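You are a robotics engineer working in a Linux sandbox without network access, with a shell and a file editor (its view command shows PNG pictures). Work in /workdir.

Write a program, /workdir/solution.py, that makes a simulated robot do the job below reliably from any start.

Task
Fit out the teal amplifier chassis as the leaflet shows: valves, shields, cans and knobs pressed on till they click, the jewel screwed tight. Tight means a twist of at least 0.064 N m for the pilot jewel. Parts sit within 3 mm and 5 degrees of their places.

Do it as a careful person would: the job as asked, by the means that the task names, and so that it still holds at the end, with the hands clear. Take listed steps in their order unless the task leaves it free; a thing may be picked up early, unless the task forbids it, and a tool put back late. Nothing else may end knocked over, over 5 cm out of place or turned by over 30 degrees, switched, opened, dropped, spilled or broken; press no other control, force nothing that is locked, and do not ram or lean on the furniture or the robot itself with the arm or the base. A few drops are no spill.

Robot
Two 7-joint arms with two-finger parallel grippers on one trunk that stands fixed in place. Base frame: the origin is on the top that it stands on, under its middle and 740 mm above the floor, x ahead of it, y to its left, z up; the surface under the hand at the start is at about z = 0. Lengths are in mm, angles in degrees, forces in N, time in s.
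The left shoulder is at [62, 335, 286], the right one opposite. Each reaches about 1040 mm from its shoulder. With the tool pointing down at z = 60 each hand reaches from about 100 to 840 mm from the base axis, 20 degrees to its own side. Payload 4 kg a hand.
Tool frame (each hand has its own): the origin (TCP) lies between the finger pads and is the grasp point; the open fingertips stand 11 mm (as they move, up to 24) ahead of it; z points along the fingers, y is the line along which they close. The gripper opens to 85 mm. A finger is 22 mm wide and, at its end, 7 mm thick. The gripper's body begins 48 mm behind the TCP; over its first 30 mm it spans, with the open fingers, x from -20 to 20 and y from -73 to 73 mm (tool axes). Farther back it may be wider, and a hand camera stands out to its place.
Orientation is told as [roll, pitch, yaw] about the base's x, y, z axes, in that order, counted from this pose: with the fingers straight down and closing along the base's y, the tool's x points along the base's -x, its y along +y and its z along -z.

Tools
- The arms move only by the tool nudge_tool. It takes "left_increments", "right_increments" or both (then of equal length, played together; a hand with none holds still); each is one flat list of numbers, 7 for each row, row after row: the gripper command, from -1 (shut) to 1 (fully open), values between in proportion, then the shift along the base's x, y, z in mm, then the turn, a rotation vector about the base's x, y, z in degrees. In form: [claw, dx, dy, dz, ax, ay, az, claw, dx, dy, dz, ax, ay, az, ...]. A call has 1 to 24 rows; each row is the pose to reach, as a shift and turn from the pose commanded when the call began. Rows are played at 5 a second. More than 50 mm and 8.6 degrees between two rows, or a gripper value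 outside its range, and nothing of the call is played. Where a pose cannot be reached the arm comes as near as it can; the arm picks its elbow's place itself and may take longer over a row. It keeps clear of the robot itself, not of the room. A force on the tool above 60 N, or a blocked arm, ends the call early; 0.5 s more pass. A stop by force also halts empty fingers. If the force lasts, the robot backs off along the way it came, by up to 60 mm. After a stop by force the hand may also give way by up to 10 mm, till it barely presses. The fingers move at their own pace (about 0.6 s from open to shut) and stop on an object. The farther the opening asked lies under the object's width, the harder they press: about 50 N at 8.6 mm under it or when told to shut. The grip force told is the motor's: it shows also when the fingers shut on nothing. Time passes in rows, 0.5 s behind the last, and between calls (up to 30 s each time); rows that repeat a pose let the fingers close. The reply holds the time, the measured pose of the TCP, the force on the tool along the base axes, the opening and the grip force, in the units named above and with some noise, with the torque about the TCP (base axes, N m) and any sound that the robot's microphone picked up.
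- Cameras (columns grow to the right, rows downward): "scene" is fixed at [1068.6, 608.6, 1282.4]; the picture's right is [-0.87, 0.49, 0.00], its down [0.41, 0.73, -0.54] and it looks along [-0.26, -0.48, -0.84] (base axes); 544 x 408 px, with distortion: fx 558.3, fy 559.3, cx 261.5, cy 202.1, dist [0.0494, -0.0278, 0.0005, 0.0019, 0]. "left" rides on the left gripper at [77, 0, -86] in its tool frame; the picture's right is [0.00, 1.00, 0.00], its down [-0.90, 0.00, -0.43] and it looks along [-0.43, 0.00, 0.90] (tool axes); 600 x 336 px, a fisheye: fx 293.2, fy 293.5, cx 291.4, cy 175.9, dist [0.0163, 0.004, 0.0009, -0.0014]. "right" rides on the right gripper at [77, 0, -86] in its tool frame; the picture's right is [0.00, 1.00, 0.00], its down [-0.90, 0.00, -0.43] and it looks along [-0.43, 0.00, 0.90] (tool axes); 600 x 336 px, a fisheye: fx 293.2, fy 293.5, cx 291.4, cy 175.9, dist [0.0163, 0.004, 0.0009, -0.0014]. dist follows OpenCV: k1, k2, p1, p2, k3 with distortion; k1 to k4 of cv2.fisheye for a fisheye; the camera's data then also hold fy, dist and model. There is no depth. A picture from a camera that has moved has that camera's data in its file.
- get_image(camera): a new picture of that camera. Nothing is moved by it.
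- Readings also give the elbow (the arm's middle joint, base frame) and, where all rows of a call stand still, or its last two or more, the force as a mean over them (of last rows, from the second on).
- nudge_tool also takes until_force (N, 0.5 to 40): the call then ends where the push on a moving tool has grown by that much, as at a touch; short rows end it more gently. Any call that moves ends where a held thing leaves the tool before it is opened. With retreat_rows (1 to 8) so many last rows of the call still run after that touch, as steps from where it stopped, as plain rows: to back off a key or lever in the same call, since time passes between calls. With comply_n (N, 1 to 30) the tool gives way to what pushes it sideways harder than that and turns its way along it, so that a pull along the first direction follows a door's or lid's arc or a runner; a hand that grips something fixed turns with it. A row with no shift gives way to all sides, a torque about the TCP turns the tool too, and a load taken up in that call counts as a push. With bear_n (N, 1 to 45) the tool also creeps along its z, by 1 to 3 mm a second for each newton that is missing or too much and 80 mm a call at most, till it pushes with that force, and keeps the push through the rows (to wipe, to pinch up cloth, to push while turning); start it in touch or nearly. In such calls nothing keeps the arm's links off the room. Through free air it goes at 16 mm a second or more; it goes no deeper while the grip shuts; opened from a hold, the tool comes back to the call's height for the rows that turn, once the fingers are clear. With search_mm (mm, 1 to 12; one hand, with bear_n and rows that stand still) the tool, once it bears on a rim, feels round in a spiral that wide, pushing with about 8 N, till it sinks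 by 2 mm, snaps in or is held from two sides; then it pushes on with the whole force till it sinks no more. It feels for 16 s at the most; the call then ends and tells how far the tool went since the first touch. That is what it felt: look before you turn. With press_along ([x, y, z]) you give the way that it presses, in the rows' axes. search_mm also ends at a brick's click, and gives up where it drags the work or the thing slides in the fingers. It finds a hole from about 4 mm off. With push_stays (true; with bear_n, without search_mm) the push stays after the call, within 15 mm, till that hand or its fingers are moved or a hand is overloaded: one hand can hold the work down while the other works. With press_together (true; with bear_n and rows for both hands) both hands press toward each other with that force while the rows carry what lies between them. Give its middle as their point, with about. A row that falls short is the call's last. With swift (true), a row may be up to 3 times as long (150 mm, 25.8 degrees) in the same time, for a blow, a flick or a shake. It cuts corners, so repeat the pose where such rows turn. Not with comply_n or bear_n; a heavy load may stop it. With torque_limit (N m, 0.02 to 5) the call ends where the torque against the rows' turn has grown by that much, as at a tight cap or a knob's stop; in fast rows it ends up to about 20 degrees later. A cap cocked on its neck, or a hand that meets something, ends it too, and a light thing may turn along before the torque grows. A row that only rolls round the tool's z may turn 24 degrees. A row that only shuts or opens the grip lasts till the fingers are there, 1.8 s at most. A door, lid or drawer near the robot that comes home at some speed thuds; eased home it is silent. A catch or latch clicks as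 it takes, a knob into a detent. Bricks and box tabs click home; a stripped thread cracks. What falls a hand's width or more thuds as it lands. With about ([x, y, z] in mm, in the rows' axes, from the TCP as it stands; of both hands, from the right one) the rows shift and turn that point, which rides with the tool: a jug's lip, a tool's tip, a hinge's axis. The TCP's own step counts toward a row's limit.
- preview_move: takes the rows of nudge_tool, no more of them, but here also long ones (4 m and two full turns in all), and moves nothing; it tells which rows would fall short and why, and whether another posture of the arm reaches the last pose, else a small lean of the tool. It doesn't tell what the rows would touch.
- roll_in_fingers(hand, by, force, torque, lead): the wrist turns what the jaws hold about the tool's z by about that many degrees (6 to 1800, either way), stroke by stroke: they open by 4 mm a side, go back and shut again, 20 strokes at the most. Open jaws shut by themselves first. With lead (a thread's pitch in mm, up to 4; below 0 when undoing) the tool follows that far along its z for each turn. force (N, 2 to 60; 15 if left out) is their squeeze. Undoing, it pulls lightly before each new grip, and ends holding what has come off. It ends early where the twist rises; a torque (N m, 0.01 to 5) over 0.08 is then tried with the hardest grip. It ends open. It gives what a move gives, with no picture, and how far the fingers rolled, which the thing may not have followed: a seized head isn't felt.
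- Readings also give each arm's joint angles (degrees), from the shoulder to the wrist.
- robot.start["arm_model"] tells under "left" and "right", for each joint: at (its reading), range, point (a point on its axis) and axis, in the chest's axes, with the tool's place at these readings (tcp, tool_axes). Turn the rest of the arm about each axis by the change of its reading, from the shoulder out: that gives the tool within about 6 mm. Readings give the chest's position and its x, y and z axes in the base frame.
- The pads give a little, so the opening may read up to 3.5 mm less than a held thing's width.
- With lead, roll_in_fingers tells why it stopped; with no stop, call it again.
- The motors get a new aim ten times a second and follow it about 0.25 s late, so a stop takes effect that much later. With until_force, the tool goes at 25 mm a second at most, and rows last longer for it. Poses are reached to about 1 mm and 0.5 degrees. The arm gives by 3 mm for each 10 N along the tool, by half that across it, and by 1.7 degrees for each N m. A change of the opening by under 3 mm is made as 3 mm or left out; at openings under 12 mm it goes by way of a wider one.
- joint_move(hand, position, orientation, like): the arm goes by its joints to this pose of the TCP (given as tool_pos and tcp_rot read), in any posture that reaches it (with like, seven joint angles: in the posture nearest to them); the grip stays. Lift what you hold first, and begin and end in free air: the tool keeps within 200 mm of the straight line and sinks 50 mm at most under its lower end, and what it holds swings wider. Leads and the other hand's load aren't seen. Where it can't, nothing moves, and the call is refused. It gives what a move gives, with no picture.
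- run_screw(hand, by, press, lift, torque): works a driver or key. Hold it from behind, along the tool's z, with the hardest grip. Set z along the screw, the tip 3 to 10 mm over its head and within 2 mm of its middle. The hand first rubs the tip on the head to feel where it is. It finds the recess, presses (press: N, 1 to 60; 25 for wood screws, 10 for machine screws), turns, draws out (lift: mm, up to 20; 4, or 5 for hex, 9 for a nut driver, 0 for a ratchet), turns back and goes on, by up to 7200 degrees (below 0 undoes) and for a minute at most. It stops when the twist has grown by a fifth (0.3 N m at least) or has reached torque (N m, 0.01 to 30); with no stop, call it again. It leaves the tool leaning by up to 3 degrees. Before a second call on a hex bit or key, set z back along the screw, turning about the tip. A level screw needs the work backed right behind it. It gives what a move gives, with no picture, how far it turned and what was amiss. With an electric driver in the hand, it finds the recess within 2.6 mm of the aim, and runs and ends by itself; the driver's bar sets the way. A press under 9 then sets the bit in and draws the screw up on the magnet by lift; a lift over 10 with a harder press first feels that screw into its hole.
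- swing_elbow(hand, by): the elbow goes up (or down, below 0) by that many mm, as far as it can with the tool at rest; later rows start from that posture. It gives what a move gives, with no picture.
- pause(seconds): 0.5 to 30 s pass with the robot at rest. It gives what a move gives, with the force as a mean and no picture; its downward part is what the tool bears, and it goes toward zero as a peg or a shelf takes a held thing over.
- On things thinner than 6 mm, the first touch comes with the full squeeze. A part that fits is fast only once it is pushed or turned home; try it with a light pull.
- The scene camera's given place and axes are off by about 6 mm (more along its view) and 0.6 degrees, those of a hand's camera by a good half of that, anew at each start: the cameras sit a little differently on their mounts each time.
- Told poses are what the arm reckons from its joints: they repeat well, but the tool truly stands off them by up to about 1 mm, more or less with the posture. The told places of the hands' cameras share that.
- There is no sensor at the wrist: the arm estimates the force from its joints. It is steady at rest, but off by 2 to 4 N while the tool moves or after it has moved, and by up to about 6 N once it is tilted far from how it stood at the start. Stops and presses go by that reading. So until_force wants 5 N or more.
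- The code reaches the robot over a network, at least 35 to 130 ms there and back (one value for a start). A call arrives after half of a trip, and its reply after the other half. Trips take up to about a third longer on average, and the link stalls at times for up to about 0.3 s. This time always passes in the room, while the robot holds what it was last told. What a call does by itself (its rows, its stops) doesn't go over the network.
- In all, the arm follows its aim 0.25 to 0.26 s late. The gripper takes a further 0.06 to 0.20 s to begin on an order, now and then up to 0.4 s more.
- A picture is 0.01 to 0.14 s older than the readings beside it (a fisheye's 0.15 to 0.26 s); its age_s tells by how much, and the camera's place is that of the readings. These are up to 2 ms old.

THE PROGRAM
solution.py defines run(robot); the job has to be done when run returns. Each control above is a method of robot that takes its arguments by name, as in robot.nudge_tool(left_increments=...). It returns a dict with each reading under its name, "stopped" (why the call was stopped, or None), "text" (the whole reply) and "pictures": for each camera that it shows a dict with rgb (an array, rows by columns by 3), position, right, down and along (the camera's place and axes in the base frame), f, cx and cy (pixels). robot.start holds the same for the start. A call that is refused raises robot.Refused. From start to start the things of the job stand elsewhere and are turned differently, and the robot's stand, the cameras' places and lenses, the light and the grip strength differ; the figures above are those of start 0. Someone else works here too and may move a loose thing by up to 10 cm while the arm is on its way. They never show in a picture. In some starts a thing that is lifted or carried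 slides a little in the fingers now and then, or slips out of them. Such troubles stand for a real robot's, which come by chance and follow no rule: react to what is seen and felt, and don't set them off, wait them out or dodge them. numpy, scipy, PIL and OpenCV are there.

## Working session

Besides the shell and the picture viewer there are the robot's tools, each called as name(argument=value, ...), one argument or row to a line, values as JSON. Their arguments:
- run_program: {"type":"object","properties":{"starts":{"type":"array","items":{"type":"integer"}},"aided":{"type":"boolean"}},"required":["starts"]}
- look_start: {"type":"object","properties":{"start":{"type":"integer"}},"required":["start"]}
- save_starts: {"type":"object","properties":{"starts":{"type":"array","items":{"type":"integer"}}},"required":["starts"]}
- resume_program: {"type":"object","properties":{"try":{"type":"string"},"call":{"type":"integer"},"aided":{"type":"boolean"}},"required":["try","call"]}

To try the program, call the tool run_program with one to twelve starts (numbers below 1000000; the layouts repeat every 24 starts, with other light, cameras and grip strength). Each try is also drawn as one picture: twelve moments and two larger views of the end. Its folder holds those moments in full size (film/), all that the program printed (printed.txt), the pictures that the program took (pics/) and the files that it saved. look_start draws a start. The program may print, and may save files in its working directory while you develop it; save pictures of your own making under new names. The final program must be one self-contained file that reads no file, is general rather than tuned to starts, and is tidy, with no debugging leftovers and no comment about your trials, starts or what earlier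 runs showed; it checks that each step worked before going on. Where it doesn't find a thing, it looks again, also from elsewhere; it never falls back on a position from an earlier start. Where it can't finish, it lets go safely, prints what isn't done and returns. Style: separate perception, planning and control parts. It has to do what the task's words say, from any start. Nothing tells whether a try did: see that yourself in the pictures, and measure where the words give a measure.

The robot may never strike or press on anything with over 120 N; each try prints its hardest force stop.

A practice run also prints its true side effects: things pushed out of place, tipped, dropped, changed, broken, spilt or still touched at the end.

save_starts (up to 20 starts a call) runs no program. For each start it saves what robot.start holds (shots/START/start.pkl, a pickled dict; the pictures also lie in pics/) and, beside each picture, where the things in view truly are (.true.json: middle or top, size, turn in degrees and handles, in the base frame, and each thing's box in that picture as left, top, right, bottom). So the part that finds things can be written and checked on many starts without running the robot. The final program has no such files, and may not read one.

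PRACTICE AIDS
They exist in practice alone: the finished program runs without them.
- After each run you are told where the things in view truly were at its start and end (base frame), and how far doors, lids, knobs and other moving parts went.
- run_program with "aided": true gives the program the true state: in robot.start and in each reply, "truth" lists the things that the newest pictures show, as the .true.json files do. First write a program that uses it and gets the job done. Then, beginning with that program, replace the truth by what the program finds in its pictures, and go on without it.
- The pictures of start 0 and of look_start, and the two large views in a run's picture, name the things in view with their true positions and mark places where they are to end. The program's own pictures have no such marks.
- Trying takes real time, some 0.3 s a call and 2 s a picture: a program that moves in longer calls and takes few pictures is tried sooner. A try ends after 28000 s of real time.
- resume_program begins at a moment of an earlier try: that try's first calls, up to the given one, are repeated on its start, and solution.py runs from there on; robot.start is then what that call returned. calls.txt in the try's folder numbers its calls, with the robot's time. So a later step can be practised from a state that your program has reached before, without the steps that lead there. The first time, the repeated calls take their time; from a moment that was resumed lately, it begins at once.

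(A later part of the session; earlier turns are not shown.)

```bash
cd /workdir/src; cat c_kinematics.py d1_routes.py d2_grasps.py d3_planner.py
```

```text
# ======================================================================================
# Planning
# ======================================================================================

SHOULDERS = {"left": np.array([61.0, 333.0, 286.0]), "right": np.array([61.0, -333.0, 286.0])}
UPPER_ARM, FOREARM, WRIST_TO_TCP = 421.0, 314.3, 309.5
LONGEST_REACH = 728.0


class Posture:
    """The elbow-up posture of an arm for one tool pose or many."""

    def __init__(self, side, poses):
        z = poses[..., :3, 2]
        self.wrist = poses[..., :3, 3] - WRIST_TO_TCP * z
        span = self.wrist - SHOULDERS[side]
        self.reach = np.linalg.norm(span, axis=-1)
        along = np.minimum((UPPER_ARM ** 2 - FOREARM ** 2 + self.reach ** 2) / (2 * self.reach), UPPER_ARM)
        level = unit(np.cross(UP, span))
        self.elbow = (SHOULDERS[side] + along[..., None] * unit(span)
                      + np.sqrt(UPPER_ARM ** 2 - along ** 2)[..., None] * np.cross(unit(span), level))
        forearm = unit(self.wrist - self.elbow)
        hinge = unit(np.cross(forearm, z))
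        back = -poses[..., :3, 1]
        self.stoop = np.degrees(np.arcsin(dot(self.elbow - SHOULDERS[side], np.cross(level, UP)) / UPPER_ARM))
        self.across = -np.sign(SHOULDERS[side][1]) * poses[..., 1, 3]
        self.bend = angle_between(forearm, z)
        self.swing = np.degrees(np.arctan2(dot(np.cross(level, hinge), forearm), dot(level, hinge)))
        self.twist = np.degrees(np.arctan2(dot(np.cross(hinge, back), z), dot(hinge, back)))

    @property
    def ease(self):
        """Distance from the nearest limit, in degrees or thirds of a centimetre; below 0 is out of reach."""
        return np.min([(LONGEST_REACH - self.reach) / 3, (self.reach - 300) / 3, (330 - self.across) / 3, self.stoop - 14,
                       113 - self.bend, self.bend - 18, 125 - abs(self.swing), 168 - abs(self.twist)], axis=0)


def hand_spheres(opening, held=None):
    """Spheres (x, y, z, radius) in the tool frame that fill the fingers, the rest of the hand and what it holds."""
    tip, half = tip_ahead(opening), opening / 2
    finger = [(x, half + y, tip - 0.5, 0.5) for x in (-10.5, 0, 10.5) for y in (0.5, 6.5)]
    finger += [(x, half + 3.5, tip - back, 3.5) for x in (-7.5, 0, 7.5) for back in (4, 11, 18, 26, 34)]
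    finger += [(x, half + 9.5, tip - back, 3.5) for x in (-6, 6) for back in (11, 20, 30)]
    finger += [(x, half + 7, tip - 45, 7) for x in (-10, 10)] + [(x, half + 19, tip - 48, 7) for x in (-6, 6)]
    knuckle, rocker = np.array([half + 19, tip - 48]), np.array([50 + opening / 7.5, -66 - opening / 4])
    finger += [(x, *(knuckle + share * (rocker - knuckle)), 8 + 2 * share) for x in (-6, 6) for share in (0.25, 0.5, 0.75, 1)]
    finger += [(x, (half + 7) * (1 - share) + 13 * share, (tip - 45) * (1 - share) - 80 * share, 7)
               for x in (-12, 12) for share in (0.25, 0.5)]
    rest = [(0, y, -69, 21) for y in (-20, 0, 20)] + [(0, y, -92, 21) for y in (-26, 26)]
    rest += [(0, 0, -z, 40) for z in (128, 160, 195)] + [(0, 0, -z, 47) for z in (235, 275, 310)]
    rest += [(-46, y, -z, 13) for y in (-9, 9) for z in (95, 116)] + [(52, 0, -118, 13)]
    rest += [(x, y, -z, 14) for y in (-6, 6) for x, z in ((73, 102), (84, 96), (80, 114), (91, 108))]
    rest += [(66, y, -157, 19) for y in (-30, 0, 30)]
    spheres = finger + [(x, -y, z, r) for x, y, z, r in finger] + [(x, y, z, r + 4) for x, y, z, r in rest]
    if held:
        radius, length = held.kind.radius, held.kind.length
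        spheres += [(*centre, radius) for centre in held.at(np.linspace(0.6 * radius, length - 0.6 * radius, 7))]
    return np.array(spheres)


def arm_gap(side, poses, spheres, obstacles, enough=15.0):
    """For each tool pose, the least distance of the hand's spheres and of the arm from the obstacles."""
    posture = Posture(side, poses)
    gaps = [obstacles.gap(poses, spheres, enough)]
    for end, radius in ((posture.wrist, 62), (SHOULDERS[side], 78)):
        limb = posture.elbow[..., None, :] + np.arange(0, 0.81, 0.1)[:, None] * (end - posture.elbow)[..., None, :]
        gaps.append(obstacles.distances(limb, radius, enough).min(axis=-1))
    return np.min(gaps, axis=0)


def split_turn(rotation):
    """A tool's orientation as a lean from straight down (a rotation vector) after a turn about the vertical."""
    z = rotation[:, 2]
    lean = unit(np.cross(-UP, z)) * angle_between(-UP, z)
    level = Rotation.from_rotvec(-lean, degrees=True).as_matrix() @ rotation @ TOOL_DOWN
    return lean, heading_of(level[:, 0])


def glide(start, goal, step=12.0, extra_turns=0):
    """Poses from start (left out) to goal in a straight line, with so many whole extra turns about the vertical."""
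    (lean_a, yaw_a), (lean_b, yaw_b) = split_turn(start[:3, :3]), split_turn(goal[:3, :3])
    yaw = wrap(yaw_b - yaw_a) + 360 * extra_turns
    shift = goal[:3, 3] - start[:3, 3]
    count = int(np.ceil(max(np.linalg.norm(shift) / step, np.hypot(yaw, 1.15 * np.linalg.norm(lean_b - lean_a)) / 2.4, 1)))
    share = np.arange(1, count + 1) / count
    leans = Rotation.from_rotvec(lean_a + share[:, None] * (lean_b - lean_a), degrees=True).as_matrix()
    return pose_of(start[:3, 3] + share[:, None] * shift, leans @ turn(UP, yaw_a + share * yaw) @ TOOL_DOWN)


def within_reach(side, poses, reach=LONGEST_REACH):
    """The poses, drawn level toward the shoulder till the wrist is within some reach of it."""
    span = Posture(side, poses).wrist - SHOULDERS[side]
    level = span * (1 - UP)
    excess = np.linalg.norm(level, axis=-1) - np.sqrt(np.maximum(reach ** 2 - span[..., 2] ** 2, 0))
    return shifted(poses, -unit(level) * np.maximum(excess, 0)[..., None])


def twists_along(side, poses, twist):
    """The last joint's angle along a path that begins with it at `twist`."""
    return twist + np.cumsum(wrap(np.diff(Posture(side, poses).twist, prepend=twist)))


def legs_through(side, corners, twist):
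    """Glides from corner to corner that turn the way round that the last joint allows, and that joint's angles."""
    legs, twists = [], [twist]
    for start, goal in itertools.pairwise(corners):
        turns = round(twists_along(side, glide(start, goal), twists[-1])[-1] / 360)
        legs.append(within_reach(side, glide(start, goal, extra_turns=turns)))
        twists.extend(twists_along(side, legs[-1], twists[-1]))
    return legs, np.array(twists)


def plan_route(side, start, goal, twist, spheres, obstacles):
    """Legs of a free way from start to goal, as low as may be: up, across and down. None if there is none.

    Where the straight way across strains the arm, the route passes a point halfway with the tool upright.
    """
    ends = np.array([start, goal])
    needed = arm_gap(side, ends, spheres, obstacles) - 0.5
    enough_ease, routes = min(Posture(side, ends).ease.min(), 0) - 2, []
    for detour, rise in itertools.product((False, True), (0, 25, 50, 80, 120, 170, 230, 300)):
        corners = list(shifted(ends, UP * np.maximum(ends[:, 2, 3].min() + rise - ends[:, 2, 3], 0)[:, None]))
        if detour:
            across = np.concatenate(legs_through(side, corners, twist)[0])
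            middle = across[len(across) // 2]
            corners.insert(1, within_reach(side, pose_of(middle[:3, 3], turn(UP, split_turn(middle[:3, :3])[1]) @ TOOL_DOWN), 640))
        legs, twists = legs_through(side, [start, *corners, goal], twist)
        path = np.concatenate(legs)
        away = np.linalg.norm(path[:, None, :3, 3] - ends[:, :3, 3], axis=-1)
        if np.all(arm_gap(side, path, spheres, obstacles) >= np.minimum((needed + np.maximum(away - 40, 0) / 8).min(axis=1), 12)):
            routes.append((min(Posture(side, path).ease.min(), 172 - abs(twists[1:]).max()), legs))
            if routes[-1][0] > enough_ease:
                break
    return max(routes, key=lambda route: route[0])[1] if routes else None


def camera_aimed(target, direction, distance, yaw):
    """The tool pose whose camera sees the target from a direction, at the middle of the picture's free part."""
    rotation = turn(UP, yaw) @ TOOL_DOWN
    sight = rotation @ CAMERA_IN_TOOL[:3, :3] @ unit([0, -0.12, 1])
    lean = unit(np.cross(sight, -direction)) * angle_between(sight, -direction)[..., None]
    rotation = Rotation.from_rotvec(lean, degrees=True).as_matrix() @ rotation
    return pose_of(target + np.asarray(distance)[..., None] * direction - rotation @ CAMERA_IN_TOOL[:3, 3], rotation)


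def plan_look(side, start, target, wanted, distance, spheres, obstacles, used=()):
    """A tool pose near `start` that shows the target from about the wanted direction, and not from a used one.

    Returns the pose, the direction and the camera's distance, or None.
    """
    azimuth, slant, yaw, stretch = np.array(list(itertools.product(range(0, 360, 20), (8, 22, 36, 48), range(0, 360, 30), (1, 1.25)))).T
    directions = turn(UP, azimuth) @ turn([0, 1, 0], slant) @ UP
    poses = camera_aimed(target, directions, distance * stretch, yaw)
    turning = np.linalg.norm(turn_vector(poses[:, :3, :3] @ start[:3, :3].T), axis=1)
    cost = angle_between(directions, wanted) + turning / 10 + 60 * (stretch - 1) + angle_between(poses[:, :3, 2], -UP) / 8
    for direction in used:
        cost += 3 * np.maximum(32 - angle_between(directions, direction), 0)
    order = np.argsort(cost)
    order = order[Posture(side, poses[order]).ease > 5]
    for batch in np.array_split(order, 8):
        ends = np.linspace(0.15, 0.9, 12)[:, None] * distance * directions[batch, None]
        free = (arm_gap(side, poses[batch], spheres, obstacles) > 13) & (obstacles.distances(target + ends, 0).min(axis=1) > -8)
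        if free.any():
            best = batch[np.argmax(free)]
            return poses[best], directions[best], distance * stretch[best]
    return None


ROLLS = pose_of(np.zeros(3), turn(UP, np.arange(0, 360, 15)))
HOVER = 45.0
SLIM_MARGIN, WIDE_MARGIN = 6.0, 16.0


@functools.cache
def grips_of(kind):
    """Tool poses in a part's frame that hold it across its axis, and how firm and balanced each hold is."""
    lean, height, past = np.array(list(itertools.product(range(-165, 181, 15), np.linspace(*kind.hold, 7), (-1, 2, 5, 10)))).T
    rotations, tip = turn([0, 1, 0], lean) @ TOOL_DOWN, tip_ahead(kind.width)
    grips = pose_of(UP * (height - kind.length / 2)[:, None] - rotations[:, :, 2] * (tip - past)[:, None], rotations)
    heights = np.arange(*kind.hold) + 0.5 - kind.length / 2
    line = apply(np.linalg.inv(grips), heights[:, None] * UP)
    touched = (abs(line[..., 0]) < PAD_HALF_WIDTH - 1) & (line[..., 2] < tip - 1) & (line[..., 2] > tip - PAD_LENGTH)
    length = touched.sum(axis=1)
    offset = abs(touched @ heights) / np.maximum(length, 1)
    room = Obstacles(bodies=[Body(kind, np.zeros(3))]).gap(grips, hand_spheres(2 * kind.radius + SLIM_MARGIN))
    usable = (length >= 7) & (room > 1.5)
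    return grips[usable], (4 * np.minimum(length / min(20, len(heights) - 4), 1) - offset / 12)[usable]


def end_grips_of(kind):
    """Tool poses in a part's frame that hold it by its two ends, and how firm each hold is."""
    flip, past, beside = np.array(list(itertools.product((-90, 90), (3, 5, 8), (-7, -4, 0, 4, 7)))).T
    rotations = turn([1, 0, 0], flip)
    positions = rotations[:, :, 0] * beside[:, None] - rotations[:, :, 2] * (tip_ahead(kind.length) - past)[:, None]
    return pose_of(positions, rotations), past / 4 - abs(beside) / 5


def widest_opening(part, pose, obstacles):
    """The widest useful opening for which the hand is about as clear as it can be."""
    openings = np.minimum(part.span(pose[:3, 1]) + np.linspace(WIDE_MARGIN + 6, SLIM_MARGIN, 7), FULL_OPENING)
    gaps = np.array([obstacles.gap(pose, hand_spheres(opening), 4) for opening in openings])
    return openings[np.argmax(gaps > gaps.max() - 0.8)]


class Holds:
    """How well each arm can hold a body in its place with each of some grips, and the tool poses for that."""

    def __init__(self, body, grips, obstacles, hover=HOVER, sides=tuple(SHOULDERS), least_gap=1.2):
        self.body, self.merit, self.poses = body, {}, {}
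        poses = body.frame @ ROLLS[:, None] @ grips
        lean, slant = angle_between(poses[..., :3, 2], -UP), abs(poses[..., 2, 1])
        ease = {side: np.minimum(Posture(side, poses).ease, Posture(side, shifted(poses, UP * hover)).ease) for side in sides}
        left = (lean < 68) & (slant < 0.72) & (np.max(list(ease.values()), axis=0) > 0)
        span = body.span(poses[0, 0, :3, 1])
        slim, gaps = hand_spheres(span + SLIM_MARGIN), np.zeros((2,) + lean.shape)
        left[left] = obstacles.gap(poses[left], slim[slim[:, 3] < 1], 2) > least_gap
        gaps[0, left] = obstacles.gap(poses[left], slim, 4)
        left &= gaps[0] > least_gap
        wide = hand_spheres(span + WIDE_MARGIN)
        gaps[1, left] = obstacles.gap(poses[left], wide[wide[:, 3] < 4], 4)
        for side in sides:
            able = left & (ease[side] > 0)
            able[able] = arm_gap(side, poses[able], wide[-1:], obstacles, 2) > least_gap
            merit = gaps[0] / 2.5 + np.maximum(gaps[1], 0) / 4 + np.minimum(ease[side], 15) / 8 - (lean / 45) ** 2 - 5 * slant
            merit[~able] = -np.inf
            self.merit[side], self.poses[side] = merit.max(axis=0), poses[merit.argmax(axis=0), np.arange(len(grips))]

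    def link(self, other, bonus=0):
        """The best way to carry the body from this place to the other's: (merit, side, grip's number)."""
        totals = {side: merit + other.merit[side] + bonus for side, merit in self.merit.items()}
        return max((total.max(), side, int(total.argmax())) for side, total in totals.items())


def tool_for(held, goal, tool):
    """The tool pose, turned as little as may be from the present one, that brings a held body to a goal."""
    axis = tool[:3, :3] @ held.axis
    rotation = turn(np.cross(axis, goal.axis), angle_between(axis, goal.axis)) @ tool[:3, :3]
    return pose_of(goal.centre - rotation @ held.centre, rotation)


def plan_press(part, obstacles):
    """The arm and the tool pose whose fingertips rest on a standing part's top, or None."""
    leans = np.arange(-40, 41, 8)
    rotations = turn([0, 1, 0], leans) @ TOOL_DOWN
    edges = np.column_stack([-np.sign(leans) * PAD_HALF_WIDTH, 0 * leans, np.full(len(leans), tip_ahead(press_opening(part.kind)))])
    holds = Holds(part, pose_of(UP * part.kind.length / 2 - np.einsum("nij,nj->ni", rotations, edges), rotations), obstacles)
    merit, side, grip = holds.link(holds)
    return (side, holds.poses[side][grip]) if merit > -np.inf else None


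def press_opening(kind):
    return 0.6 * kind.width


def plan_strokes(part, obstacles):
    """How to screw a standing part: the arm, the tool pose at the start of each stroke and the stroke's angle, or None.

    A leaning tool rolls about another axis than the part's, so its strokes are short.
    """
    spheres, options = hand_spheres(part.kind.width + 12), []
    for lean, stroke in itertools.product(range(-21, 22, 3), (90, 60, 40, 24, 12)):
        if stroke * lean ** 2 < 5500:
            rotation = turn([0, 1, 0], lean) @ TOOL_DOWN
            grip = pose_of(part.at(2.5 + abs(lean) / 6) - part.centre - rotation[:, 2] * tip_ahead(part.kind.width), rotation)
            poses = part.frame @ ROLLS[:, None] @ grip @ pose_of(np.zeros(3), turn(UP, np.linspace(-stroke / 2, stroke / 2, 7)))
            gaps = obstacles.gap(poses, spheres[spheres[:, 3] > 4], 8).min(axis=1)
            for side in SHOULDERS:
                ease = np.minimum(Posture(side, poses).ease, Posture(side, shifted(poses, UP * 20)).ease).min(axis=1)
                merits = np.where((gaps > 2) & (ease > 0), gaps + np.minimum(ease, 10) / 3 + stroke / 15 - abs(lean), -np.inf)
                options.append((merits.max(), side, poses[merits.argmax(), 0], stroke))
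    best = max(options, key=lambda option: option[0])
    return best[1:] if best[0] > -np.inf else None


class MouthSearch:
    """The dabs of a part's foot on its mount, and where to dab next. Heights are counted from the seat.

    A plug's socket draws it in from some way off, but lets it sink only a little before the catch. So a plug that
    lies low and does not click is dabbed aside once, to feel how high the rim is.
    """

    OFFSETS = np.array(list(itertools.product(np.arange(-6, 6.1, 0.25), repeat=2)))

    def __init__(self, place):
        self.place, self.dabs = place, []
        self.reach = 1.0 if place.kind is CAN else 1.6 if place.kind.plug else 0.8

    @property
    def rim(self):
        felt = max((height for _, _, height in self.dabs[-4:]), default=-np.inf)
        if self.place.kind.plug and len(self.dabs) > 1:
            return min(felt, self.place.rim + 4)
        return np.clip(felt, self.place.rim, self.place.rim + 4)

    def is_low(self, height):
        return height < self.rim - 1.8

    def is_in(self, height):
        if self.place.kind.plug:
            return len(self.dabs) > 1 and height < self.rim - 0.45 * (self.place.rim - 3)
        return height < self.rim - 0.45 * self.place.rim

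    def next_spot(self, aim, sideways):
        if len(self.dabs) == 1 and self.is_low(self.dabs[0][2]):
            return aim + 4.5 * unit(sideways)
        spots, chance = aim + self.OFFSETS, (1 + np.sum(self.OFFSETS ** 2, axis=1) / 5) ** -3
        for tried, ended, height in self.dabs:
            away = np.linalg.norm(spots - np.array([tried, ended])[:, None], axis=-1) / self.reach
            chance *= 1 + 1e4 * np.exp(-8 * away[1] ** 2) if self.is_in(height) else 1 - 0.95 * np.exp(-away.min(axis=0) ** 4)
        return spots[np.argmax(chance)]


@dataclass
class Move:
    """One arm takes a part by a grasp and carries it to a goal: its seat on the chassis, or a stop on the board."""
    merit: float
    side: str
    part: Body
    grasp: np.ndarray
    goal: Body
    final: bool


def hover_for(kind):
    """How high over its seat a part is clear of what it goes on."""
    return 66.0 if kind is SHIELD else 22.0


class Planner:
    """Chooses the next move. A part that cannot go straight to its seat is first stood up, or laid down another way.

    `balked` holds the points where a grasp has failed.
    """

    GOOD_MERIT = 9.0
    COST_OF_STOP = 3.0

    def __init__(self, bench):
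        self.bench, self.balked = bench, []
        self.chance = np.random.default_rng(0)

    def free_spots(self, part, near, room, count):
        """Well spaced points on the board with some room round them: the roomy ones and those near a point first."""
        grid = apply(self.bench.board, [(x, y, BOARD_TOP) for x in range(-135, 136, 15) for y in range(-345, 346, 15)])
        free = self.bench.obstacles(part, floor=False).distances(grid + 6 * UP, 0, room + 35)
        cost = np.where(free > room, np.linalg.norm(grid - near, axis=1) / 8 - free, np.inf)
        spots = []
        while len(spots) < count and np.isfinite(cost.min()):
            spots.append(grid[np.argmin(cost)])
            cost[np.linalg.norm(grid - spots[-1], axis=1) < 60] = np.inf
        return spots

    def upright_stops(self, part, near):
        return [standing(part.kind, spot) for spot in self.free_spots(part, near, part.kind.radius + 12, 8)]

    def lying_stops(self, part, near):
        """Places to lay a part, with its foot toward each of some headings."""
        spots = self.free_spots(part, near, part.kind.length / 2 + 10, 5)
        return [lying(part.kind, spot, heading) for spot in spots for heading in (180, 120, 240, 60, 300, 0)]

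    def stops_for(self, part):
        """Places to put a held part out of the way: upright, lying, or else as it hangs."""
        middle = self.bench.board[:3, 3] + (part.centre - self.bench.board[:3, 3]) * [0, 1, 0]
        lift = abs(part.axis[2]) * part.kind.length / 2 + np.hypot(*part.axis[:2]) * part.kind.radius
        hanging = [Body(part.kind, spot + UP * lift, part.axis) for spot in self.free_spots(part, middle, part.kind.length / 2 + 10, 5)]
        return self.upright_stops(part, middle) + self.lying_stops(part, middle) + hanging

    def move_for(self, part, place, doubt=0.0):
        """The first move of the best chain that brings a part to a place, or None. Doubt varies the choice of grip."""
        obstacles, seat = self.bench.obstacles(part), self.bench.seat(place)
        grips, firmness = grips_of(part.kind)
        firmness = firmness + doubt * self.chance.standard_normal(len(grips))
        here = Holds(part, grips, obstacles)
        if max(merit.max() for merit in here.merit.values()) == -np.inf:
            return None

        def chain(start, target, outlook, cost):
            """A chain is as good as its worst move, less a cost for each stop."""
            merit, side, grip = start.link(target, firmness)
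            return Move(min(merit, outlook) + merit / 50 - cost, side, part, start.poses[side][grip], target.body, cost == 0)

        targets = [(Holds(seat, grips, obstacles, hover_for(place.kind) + 10), np.inf, 0)]
        best, near = chain(here, *targets[0]), (part.centre + seat.centre) / 2
        best.merit -= 0 if part.rests_flat else 2 * self.COST_OF_STOP
        for tier, stops in enumerate((self.upright_stops, self.lying_stops), 1):
            if best.merit > self.GOOD_MERIT - (tier - 1) * 2 * self.COST_OF_STOP:
                break
            onward = list(targets)
            for stop in stops(part, near):
                there = Holds(stop, grips, obstacles)
                outlook = max(chain(there, *target).merit for target in onward)
                if outlook > -np.inf:
                    targets.append((there, outlook, self.COST_OF_STOP + (tier - 1)))
                    best = max(best, chain(here, *targets[-1]), key=lambda move: move.merit)
                    if best.merit > self.GOOD_MERIT - tier * self.COST_OF_STOP + 1:
                        break
        return best if best.merit > -np.inf else None

    def move_aside(self, part, grips, firmness):
        """The best move that takes a part, with one of some grips, to a roomy place on the board, or None."""
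        obstacles = self.bench.obstacles(part)
        here = Holds(part, grips, obstacles)
        links = [(*here.link(Holds(stop, grips, obstacles), firmness), stop) for stop in self.stops_for(part)]
        merit, side, grip, stop = max(links, key=lambda link: link[0], default=(-np.inf, None, None, None))
        return Move(merit / 10, side, part, here.poses[side][grip], stop, False) if merit > -np.inf else None

    def move_of(self, part, place, doubt):
        """A move toward the place, or aside for a part of another kind. One that is hemmed in is taken by its ends."""
        failures = sum(np.linalg.norm(point - part.centre) < 15 for point in self.balked)
        ways = [lambda: self.move_for(part, place, doubt) if part.kind is place.kind else self.move_aside(part, *grips_of(part.kind))]
        if part.kind.length + WIDE_MARGIN < FULL_OPENING:
            ways.insert(0 if failures % 3 == 2 else 1, lambda: self.move_aside(part, *end_grips_of(part.kind)))
        return next(filter(None, (way() for way in ways)), None)

    def next_move(self, place, doubt, favoured):
        """The next move toward filling a place, or None. Parts astray on the deck come first, parts in the way last."""
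        parts = [body for body in self.bench.loose if body.kind in PART_KINDS]
        wanted = [part for part in parts if part.kind is place.kind]
        astray = [part for part in parts if self.bench.is_over_deck(part.centre)]
        in_the_way = [part for part in parts if part not in wanted
                      and any(np.linalg.norm(part.centre - other.centre) < 40 + (part.kind.length + other.kind.length) / 2
                              for other in wanted)]
        for group in (astray, wanted, in_the_way):
            if moves := [move for part in group if (move := self.move_of(part, place, doubt))]:
                return max(moves, key=lambda move: move.merit + 3 * (move.part in favoured))
        return None
```

```bash
cd /workdir/src; cat e_control.py f_job.py
```

```text
# ======================================================================================
# Control
# ======================================================================================

class Setback(Exception):
    """A step that did not go as planned."""


class Arm:
    """One arm with its gripper and its camera.

    `held` is the part in its fingers, in the tool's frame. `aim` is the commanded pose while the tool
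    presses on something; otherwise moves are reckoned from the measured pose.
    """

    TOUCH = 8.0
    GIVE = 0.3

    def __init__(self, robot, side):
        self.robot, self.side, self.reply = robot, side, robot.start
        self.camera = Camera()
        self.opening, self.held, self.aim = FULL_OPENING, None, None
        self.unloaded, self.sounds = np.zeros(3), ""

    def reading(self, name):
        return self.reply[f"{self.side}_{name}"]

    @property
    def pose(self):
        rotation = Rotation.from_euler("xyz", self.reading("tcp_rot"), degrees=True).as_matrix() @ TOOL_DOWN
        return pose_of(self.reading("tool_pos"), rotation)

    @property
    def twist(self):
        """The last joint's angle, counted about the tool's z."""
        model = self.robot.start["arm_model"][self.side]
        sense = np.sign(np.dot(model["axis"][6], model["tool_axes"][2]))
        return sense * self.reading("joint angles")[6]

    @property
    def spheres(self):
        return hand_spheres(max(self.reading("width"), self.opening), self.held)

    @property
    def is_holding(self):
        """Whether the fingers are as far apart as the held part needs."""
        if self.held is None:
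            return False
        slack = self.reading("width") - self.held.span([0, 1, 0])
        return self.held.kind.width - 2 * self.held.kind.radius - 6 < slack < 3

    def is_at(self, goal, distance=2.0, angle=1.5):
        offset = np.linalg.inv(goal) @ self.pose
        return np.linalg.norm(offset[:3, 3]) < distance and np.linalg.norm(turn_vector(offset[:3, :3])) < angle

    def view(self, distance, with_held=False):
        picture = self.robot.get_image(camera=self.side)["pictures"][self.side]
        return View(picture, self.camera, self.reading("width"), distance, None if with_held else self.held)

    def play(self, poses, **options):
        """Play poses as rows. False if the robot stopped before their end."""
        for first in range(0, len(poses), 24):
            chunk, here = np.asarray(poses[first:first + 24]), self.pose if self.aim is None else self.aim
            rows = np.column_stack([np.full(len(chunk), 2 * self.opening / FULL_OPENING - 1), chunk[:, :3, 3] - here[:3, 3],
                                    turn_vector(chunk[:, :3, :3] @ here[:3, :3].T)])
            self.reply = self.robot.nudge_tool(**{f"{self.side}_increments": rows.ravel().tolist()}, **options)
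            self.sounds += "".join(line for line in self.reply["text"].splitlines() if line.startswith("heard"))
            self.aim = None
            if self.reply["stopped"] or not self.is_at(chunk[-1], 10, 1.3) and first + 24 < len(poses):
                return False
        return True

    def follow(self, legs):
        """Go along the legs of a route, with a short rest at each corner: briskly, but slower when coming down low."""
        poses = []
        for leg in legs:
            sinking = (np.diff(leg[:, 2, 3], prepend=leg[0, 2, 3]) < -5) & (leg[:, 2, 3] < 210)
            poses += [*leg[sinking | (np.arange(len(leg))[::-1] % 3 == 0)], leg[-1]]
        return self.play(poses)

    def raise_elbow(self):
        """Routes are planned for the elbow at its highest, from which it drifts as the tool moves."""
        sag = Posture(self.side, self.pose).elbow[2] - self.reading("elbow")[2]
        if sag > 15:
            with contextlib.suppress(self.robot.Refused):
                self.reply = self.robot.swing_elbow(hand=self.side, by=float(sag))

    def rise(self, height):
        return self.follow([within_reach(self.side, glide(self.pose, shifted(self.pose, UP * height), 6))])

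    def lift_off(self, height):
        """Take the push off and lift the tool straight up by a small height."""
        here = self.pose if self.aim is None else self.aim
        self.play([shifted(here, UP * (self.pose[2, 3] - here[2, 3] + height))] * 2)

    def feel_to(self, goal, step=4.0, force=TOUCH):
        """Go straight to a pose but stop at a touch. Returns how far short of it the tool is."""
        self.play(glide(self.pose, goal, step), until_force=force)
        return np.linalg.norm(self.pose[:3, 3] - goal[:3, 3])

    def set_opening(self, opening):
        self.opening = float(min(opening, FULL_OPENING))
        self.play([self.pose] * 2)

    def tare(self):
        """Take the present force as that of the free tool, and forget what was heard."""
        self.unloaded, self.sounds = np.array(self.reading("force")), ""

    def push(self, force, floor):
        """Push down, giving way to the sides, till something snaps in, the force is reached or the TCP is down at a height."""
        for _ in range(25):
            load = self.reading("force") - self.unloaded
            if "snap" in self.sounds or load[2] > force - 2 or self.pose[2, 3] < floor:
                break
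            sideways = unit(load * (1 - UP)) * max(np.hypot(*load[:2]) - 2.5, 0)
            step = self.GIVE * (0.8 * sideways - np.clip(force - load[2] + 2, 7, 14) * UP)
            aim = shifted(self.pose if self.aim is None else self.aim, step)
            if not self.play([shifted(aim, -step / 2), aim, aim]):
                break
            self.aim = aim

    def feel_round(self, radius, force):
        """Rub the held part on what it touches, in a spiral, till it sinks in."""
        self.play([self.pose if self.aim is None else self.aim] * 5, bear_n=force, search_mm=radius, press_along=[0, 0, -1])

    def roll(self, angle, torque):
        """Screw what stands between the fingers. Returns the angle turned and whether the twist has risen to the torque."""
        self.reply = self.robot.roll_in_fingers(hand=self.side, by=float(angle), force=15, torque=torque, lead=1)
        self.opening, why = self.reading("width"), self.reply["stopped"]
        if why and "torque asked" not in why:
            raise Setback(f"the screwing stopped: {why}")
        return self.reply["fingers rolled"], bool(why)


# ======================================================================================
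# The job
# ======================================================================================

ABOVE_EVERYTHING = Obstacles([(pose_of((0, 0, 268), np.eye(3)), (2000, 2000, 4))])
SURVEY_DISTANCE, CLOSE_DISTANCE, HAND_DISTANCE = 385.0, 195.0, 140.0
DAB_FORCE, GRIP_PUSH, TIP_PUSH = 16.0, 44.0, 53.0
JEWEL_TORQUE = 0.18
DAB_ROUNDS, DABS_A_ROUND, MOST_SETBACKS, MOST_MOVES = 3, 8, 9, 25


class Job:
    def __init__(self, robot):
        self.arms = {side: Arm(robot, side) for side in SHOULDERS}
        self.bench = Bench()
        self.planner = Planner(self.bench)
        self.inspected, self.surveys, self.counted, self.lost_chassis = [], 0, 0, False
        self.setbacks, self.moves = collections.Counter(), collections.Counter()

    # Getting about and looking

    def travel(self, arm, goal, obstacles):
        for _ in range(3):
            legs = plan_route(arm.side, arm.pose, goal, arm.twist, arm.spheres, obstacles)
            if legs is None:
                raise Setback("there is no free way")
            arm.follow(legs)
            if "force" in (arm.reply["stopped"] or ""):
                self.lost_chassis = True
                raise Setback("the arm touched something on its way")
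            arm.raise_elbow()
            if arm.held and not arm.is_holding:
                raise Setback("the part slipped out")
            if arm.is_at(goal):
                return
        raise Setback("the arm fell short")

    def park(self, arm, obstacles):
        outward = np.sign(SHOULDERS[arm.side][1])
        goal = pose_of((480, 560 * outward, 310), turn(UP, 180) @ TOOL_DOWN)
        if not arm.is_at(goal, 30, 180):
            self.travel(arm, goal, obstacles)

    def take_turn(self, side, obstacles):
        """The arm of one side, with the other out of its way."""
        for other in self.arms.values():
            if other.side != side:
                self.park(other, obstacles)
        return self.arms[side]

    def look(self, arm, wishes, distance, obstacles, spread=False):
        """Views for wishes of (target, direction to see it from, tool pose to stay near or None)."""
        views, used = [], []
        for target, direction, like in wishes:
            like = arm.pose if like is None else like
            plan = plan_look(arm.side, like, target, direction, distance, arm.spheres, obstacles, used if spread else ())
            if plan:
                with contextlib.suppress(Setback):
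                    self.travel(arm, plan[0], obstacles)
                    views.append(arm.view(plan[2]))
                    used.append(plan[1])
        return views

    def survey(self):
        """Look over the whole bench from above, each arm taking its own side, and each time from other places."""
        obstacles = ABOVE_EVERYTHING if self.bench.chassis is None else self.bench.obstacles()
        views, straying = [], min(self.surveys, 3) / 3
        for side in SHOULDERS:
            arm, outward = self.take_turn(side, obstacles), np.sign(SHOULDERS[side][1])
            if not arm.held:
                arm.set_opening(FULL_OPENING)
            across = np.array([60, 240, 420]) * outward
            targets = [np.array([x, y, 0]) for row, x in enumerate((770, 600, 440, 300)) for y in across[::(-1) ** (row + 1)]]
            strays = straying * self.planner.chance.uniform(-1, 1, (len(targets), 3)) * (1 - UP)
            like = pose_of(np.zeros(3), turn(UP, 180) @ TOOL_DOWN)
            wishes = [(target + 50 * stray, unit(UP + 0.4 * stray[[1, 0, 2]]), like) for target, stray in zip(targets, strays)]
            views += self.look(arm, wishes, SURVEY_DISTANCE - 70 * straying, obstacles)
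        self.surveys += 1
        if not self.bench.locate(views):
            raise Setback("the chassis is not in sight")
        self.bench.check_fitted(views)
        self.bench.update(views)
        self.inspected, self.counted, self.lost_chassis = [], self.bench.part_count, False
        return views

    def circle_chassis(self, side):
        """Close views of the chassis from all round."""
        obstacles = self.bench.obstacles()
        wishes = [(apply(self.bench.chassis, [(x, 10, DECK_TOP)])[0], turn(UP, 2 * yaw) @ unit([0.5, 0, 1]),
                   pose_of(np.zeros(3), turn(UP, yaw) @ TOOL_DOWN))
                  for x, yaw in zip((-80, 60, -30, 90, -80, 30), range(55, 306, 50))]
        return self.look(self.take_turn(side, obstacles), wishes, CLOSE_DISTANCE, obstacles)

    def get_to_know_bench(self):
        """Survey the bench, learn from the chassis how the cameras sit on the hands, and read the survey anew with that."""
        views = self.survey()
        close_views = self.circle_chassis("right") + self.circle_chassis("left")
        cameras = [arm.camera for arm in self.arms.values()]
        chassis = fit_layout(self.bench.chassis, self.bench.landmarks(), close_views, cameras, (12, 6, 3, 1.5))[0]
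        self.bench.locate(views)
        self.bench.chassis, self.bench.loose = chassis, []
        self.bench.update(views + close_views)
        self.counted = self.bench.part_count

    def inspect(self, side, part):
        """Look closely at a part from three sides, two of them toward its ends."""
        obstacles = self.bench.obstacles()
        arm = self.take_turn(side, obstacles)
        level = frame_along(part.axis)[:, 1]
        lengthwise = np.cross(level, UP)
        slant = 1.1 if part.kind is SHIELD and part.tilt > 45 else 0.55
        directions = [unit(UP + slant * lengthwise), unit(UP + 0.3 * level), unit(UP - slant * lengthwise)]
        views = self.look(arm, [(part.centre, direction, None) for direction in directions], CLOSE_DISTANCE, obstacles, True)
        self.inspected += [body for body in self.bench.update(views) if np.linalg.norm(body.centre - part.centre) < 50]
        if part in self.bench.loose:
            self.bench.loose.remove(part)

    # Handling parts

    def check_held(self, arm, distance=HAND_DISTANCE):
        """Look at how the part sits in the fingers."""
        view = arm.view(distance, with_held=True)
        if not arm.is_holding:
            raise Setback("the part slipped out")
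        seen = find_held(arm.held, view, arm.pose)
        if seen and np.linalg.norm(seen.at(0) - arm.held.at(0)) > 3:
            arm.held = seen
        return view

    def pick(self, move):
        part, arm = move.part, self.take_turn(move.side, self.bench.obstacles())
        arm.set_opening(widest_opening(part, move.grasp, self.bench.obstacles(part)))
        self.travel(arm, shifted(move.grasp, UP * HOVER), self.bench.obstacles())
        seen, explained = fit_body(part, [arm.view(HAND_DISTANCE + HOVER)], (0.5, 0.5, 0.1, 0.3, 0.6))
        self.planner.balked.append(part.centre)
        if explained < 12 or np.linalg.norm(seen.centre - part.centre) > 3.5:
            raise Setback("the part is not where it was")
        if arm.feel_to(move.grasp) > 3:
            raise Setback("something is in the fingers' way")
        arm.set_opening(0)
        arm.held = centred_in_hand(part, arm.pose)
        if not arm.is_holding:
            raise Setback("the fingers missed the part")
        self.planner.balked.pop()
        self.bench.loose.remove(part)
        arm.rise(max(HOVER, hover_for(part.kind)))
        arm.sounds = ""
        return arm

    def hold_over(self, arm, goal, hover):
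        """The tool pose that has the held part at a height over a goal, in the goal's attitude."""
        holds = Holds(goal, np.linalg.inv(arm.held.frame)[None], self.bench.obstacles(), hover, (arm.side,), -1.0)
        if holds.merit[arm.side][0] == -np.inf:
            raise Setback("the part cannot be set down there from this grip")
        return shifted(holds.poses[arm.side][0], UP * hover)

    def let_go(self, arm):
        """Open the fingers and lift them. Returns the part as it was held last."""
        part = arm.held.moved(arm.pose)
        arm.set_opening(widest_opening(part, arm.pose, self.bench.obstacles()))
        arm.held = None
        arm.rise(HOVER)
        return part

    def set_down(self, arm, goal):
        self.travel(arm, self.hold_over(arm, goal, 25), self.bench.obstacles())
        self.check_held(arm)
        target = tool_for(arm.held, goal, arm.pose)
        arm.follow([glide(arm.pose, shifted(target, UP * 10))])
        arm.feel_to(shifted(target, UP * -6), 1.5)
        self.bench.loose.append(Body(goal.kind, self.let_go(arm).centre, goal.axis, 1.0))

    def line_up(self, arm, place):
        """Bring the held part over its place, looking from high above and from close by. Returns the seated tool pose."""
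        hover = hover_for(place.kind)
        for rise, distance in ((100 - hover, HAND_DISTANCE + 30), (0, HAND_DISTANCE)):
            goal = shifted(self.hold_over(arm, self.bench.seat(place), hover), UP * rise)
            self.travel(arm, within_reach(arm.side, goal, 715) if rise else goal, self.bench.obstacles())
            if not self.bench.refit_chassis(self.check_held(arm, distance)):
                self.lost_chassis = True
                raise Setback("the chassis is not where it was")
        return tool_for(arm.held, self.bench.seat(place), arm.pose)

    def dab(self, arm, search, seated):
        """Set the held part on its mount at the search's next spot. Whether it has gone in; if not, it is lifted again."""
        place, seat = search.place, self.bench.seat(search.place).at(0)
        spot = search.next_spot(seat[:2], seated[:2, 1])
        if arm.feel_to(shifted(seated, (*(spot - seat[:2]), max(search.rim, place.rim) + 4))) > 5:
            raise Setback("something is in the part's way")
        arm.tare()
        arm.push(DAB_FORCE, seated[2, 3] - 5)
        height = arm.held.moved(arm.pose).at(0)[2] - seat[2]
        if place.kind.plug and search.is_low(height):
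            arm.push(DAB_FORCE + 12, seated[2, 3] - 5)
        elif place.kind in (KNOB, JEWEL) and not search.is_in(height):
            arm.feel_round(4, 12)
            height = arm.held.moved(arm.pose).at(0)[2] - seat[2]
        search.dabs.append((spot, arm.held.moved(arm.pose).at(0)[:2], height))
        if "snap" in arm.sounds or height > -5 and search.is_in(height):
            return True
        arm.lift_off(max(search.rim, place.rim) + 4 - height)
        if "pop" in arm.sounds or not arm.is_holding or height <= -5:
            arm.rise(hover_for(place.kind))
            raise Setback("the part has come adrift")
        return False

    def find_mouth(self, arm, place):
        """Dab the held part on its mount till it sinks in, and look again now and then. Returns the seated tool pose."""
        search = foot = None
        for _ in range(DAB_ROUNDS):
            seated = self.line_up(arm, place)
            if search is None or np.linalg.norm(arm.held.at(0) - foot) > 2:
                search, foot = MouthSearch(place), arm.held.at(0)
            for _ in range(2 if place.kind in (KNOB, JEWEL) else DABS_A_ROUND):
                if self.dab(arm, search, seated):
                    return seated
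            arm.rise(hover_for(place.kind))
        raise Setback("the part did not find the mouth of its mount")

    def leave_on_mount(self, arm, place, height):
        """Let go of a part that stands in its mount's mouth, some height over its seat."""
        self.let_go(arm)
        part = self.bench.seat(place).moved(pose_of(UP * height, np.eye(3)))
        self.bench.loose.append(part)
        return part

    def press_on(self, arm, place, seated):
        """Press a part on till it clicks: by the grip, and with the fingertips where that is not firm enough."""
        arm.push(GRIP_PUSH, seated[2, 3] - 6)
        part = self.leave_on_mount(arm, place, 2)
        if "snap" not in arm.sounds:
            plan = plan_press(part, self.bench.obstacles(part))
            if plan is None:
                raise Setback("the part's top is out of reach")
            arm = self.take_turn(plan[0], self.bench.obstacles())
            self.travel(arm, shifted(plan[1], UP * 20), self.bench.obstacles())
            arm.set_opening(press_opening(part.kind))
            arm.tare()
            arm.feel_to(shifted(plan[1], UP * -12), 2)
            arm.push(TIP_PUSH, plan[1][2, 3] - 14)
            arm.rise(HOVER)
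            if "snap" not in arm.sounds:
                raise Setback("the part did not click")
        self.bench.loose.remove(part)

    def screw_on(self, arm, place, seated):
        """Turn the jewel on, stroke by stroke, till it is found tight twice running."""
        part = self.leave_on_mount(arm, place, 1.5)
        plan = plan_strokes(part, self.bench.obstacles(part))
        if plan is None:
            raise Setback("there is no room to turn the jewel")
        side, start, stroke = plan
        arm = self.take_turn(side, self.bench.obstacles())
        self.travel(arm, shifted(start, UP * 20), self.bench.obstacles())
        arm.set_opening(part.kind.width + 10)
        if arm.feel_to(start) > 3:
            raise Setback("something is in the fingers' way")
        turned, tight_strokes = 0, 0
        while tight_strokes < 2:
            if turned > 2500:
                raise Setback("the jewel does not come tight")
            arm.follow([glide(arm.pose, start)])
            angle, tight = arm.roll(stroke, JEWEL_TORQUE)
            turned, tight_strokes = turned + max(angle, 5), (tight_strokes + 1) * tight
        arm.rise(HOVER)
        self.bench.loose.remove(part)

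    def free_hand(self, arm):
        """Put down what an arm still holds, at the worst right below it, and lift the fingers clear."""
        for stop in self.planner.stops_for(arm.held.moved(arm.pose)) if arm.is_holding else ():
            with contextlib.suppress(Setback):
                if arm.is_holding:
                    self.set_down(arm, stop)
        if arm.is_holding:
            arm.feel_to(shifted(arm.pose, -UP * arm.pose[2, 3]))
            self.bench.loose.append(self.let_go(arm))
        elif arm.held or arm.pose[2, 3] < 200:
            arm.set_opening(max(arm.reading("width") + 6, 30))
            arm.held = None
            arm.rise(HOVER)

    def recover(self, place):
        """After a setback: free the hands, and look over the bench if something may have come adrift."""
        popped = any("pop" in arm.sounds for arm in self.arms.values())
        if popped:
            self.bench.fitted = [other for other in self.bench.fitted if other.xy != place.xy]
        for arm in self.arms.values():
            arm.sounds = ""
            if self.lost_chassis and arm.is_holding:
                arm.rise(100)
            else:
                self.free_hand(arm)
        self.inspected = []
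        if popped or self.lost_chassis:
            self.survey()

    # The leaflet's steps

    def next_place(self):
        """Of the first step that is not done, the place with the fewest setbacks; far ones come before near ones."""
        for step in LEAFLET_STEPS:
            if places := [place for place in step if place not in self.bench.fitted]:
                return min(places, key=lambda place: (self.setbacks[place] // 2, -round(self.bench.seat(place).centre[0] / 30)))
        return None

    def advance(self, place):
        """Do the next thing toward filling a place: look for a part, inspect it, or move it."""
        for arm in self.arms.values():
            if arm.held:
                self.free_hand(arm)
        if self.bench.part_count < min(self.counted, PART_COUNT):
            self.survey()
        move = self.planner.next_move(place, 0.4 * self.setbacks[place], self.inspected)
        if move is None:
            self.survey()
            raise Setback("no part is at hand")
        if move.part not in self.inspected:
            return self.inspect(move.side, move.part)
        self.inspected = []
        arm = self.pick(move)
        if not move.final:
            return self.set_down(arm, move.goal)
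        seated = self.find_mouth(arm, place)
        (self.screw_on if place.kind is JEWEL else self.press_on)(arm, place, seated)
        self.bench.fitted.append(place)

    def work(self):
        for _ in range(3):
            with contextlib.suppress(Setback):
                if self.bench.chassis is None:
                    self.get_to_know_bench()
        while self.bench.chassis is not None and (place := self.next_place()):
            self.moves[place] += 1
            if self.setbacks[place] >= MOST_SETBACKS or self.moves[place] > MOST_MOVES:
                break
            try:
                self.advance(place)
                if not self.next_place():
                    self.bench.check_fitted(self.circle_chassis("left" if self.bench.chassis[1, 3] > 0 else "right"))
            except Setback as setback:
                print(f"{place.kind.name}: {setback}")
                self.setbacks[place] += 1
                with contextlib.suppress(Setback):
                    self.recover(place)

    def stand_back(self):
        for arm in self.arms.values():
            with contextlib.suppress(Setback):
                self.free_hand(arm)
                self.park(arm, ABOVE_EVERYTHING if self.bench.chassis is None else self.bench.obstacles())


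def run(robot):
    job = Job(robot)
    job.work()
    job.stand_back()
    missing = [place.kind.name for step in LEAFLET_STEPS for place in step if place not in job.bench.fitted]
    print("Not fitted: " + ", ".join(missing) if missing else "All parts are fitted.")
```

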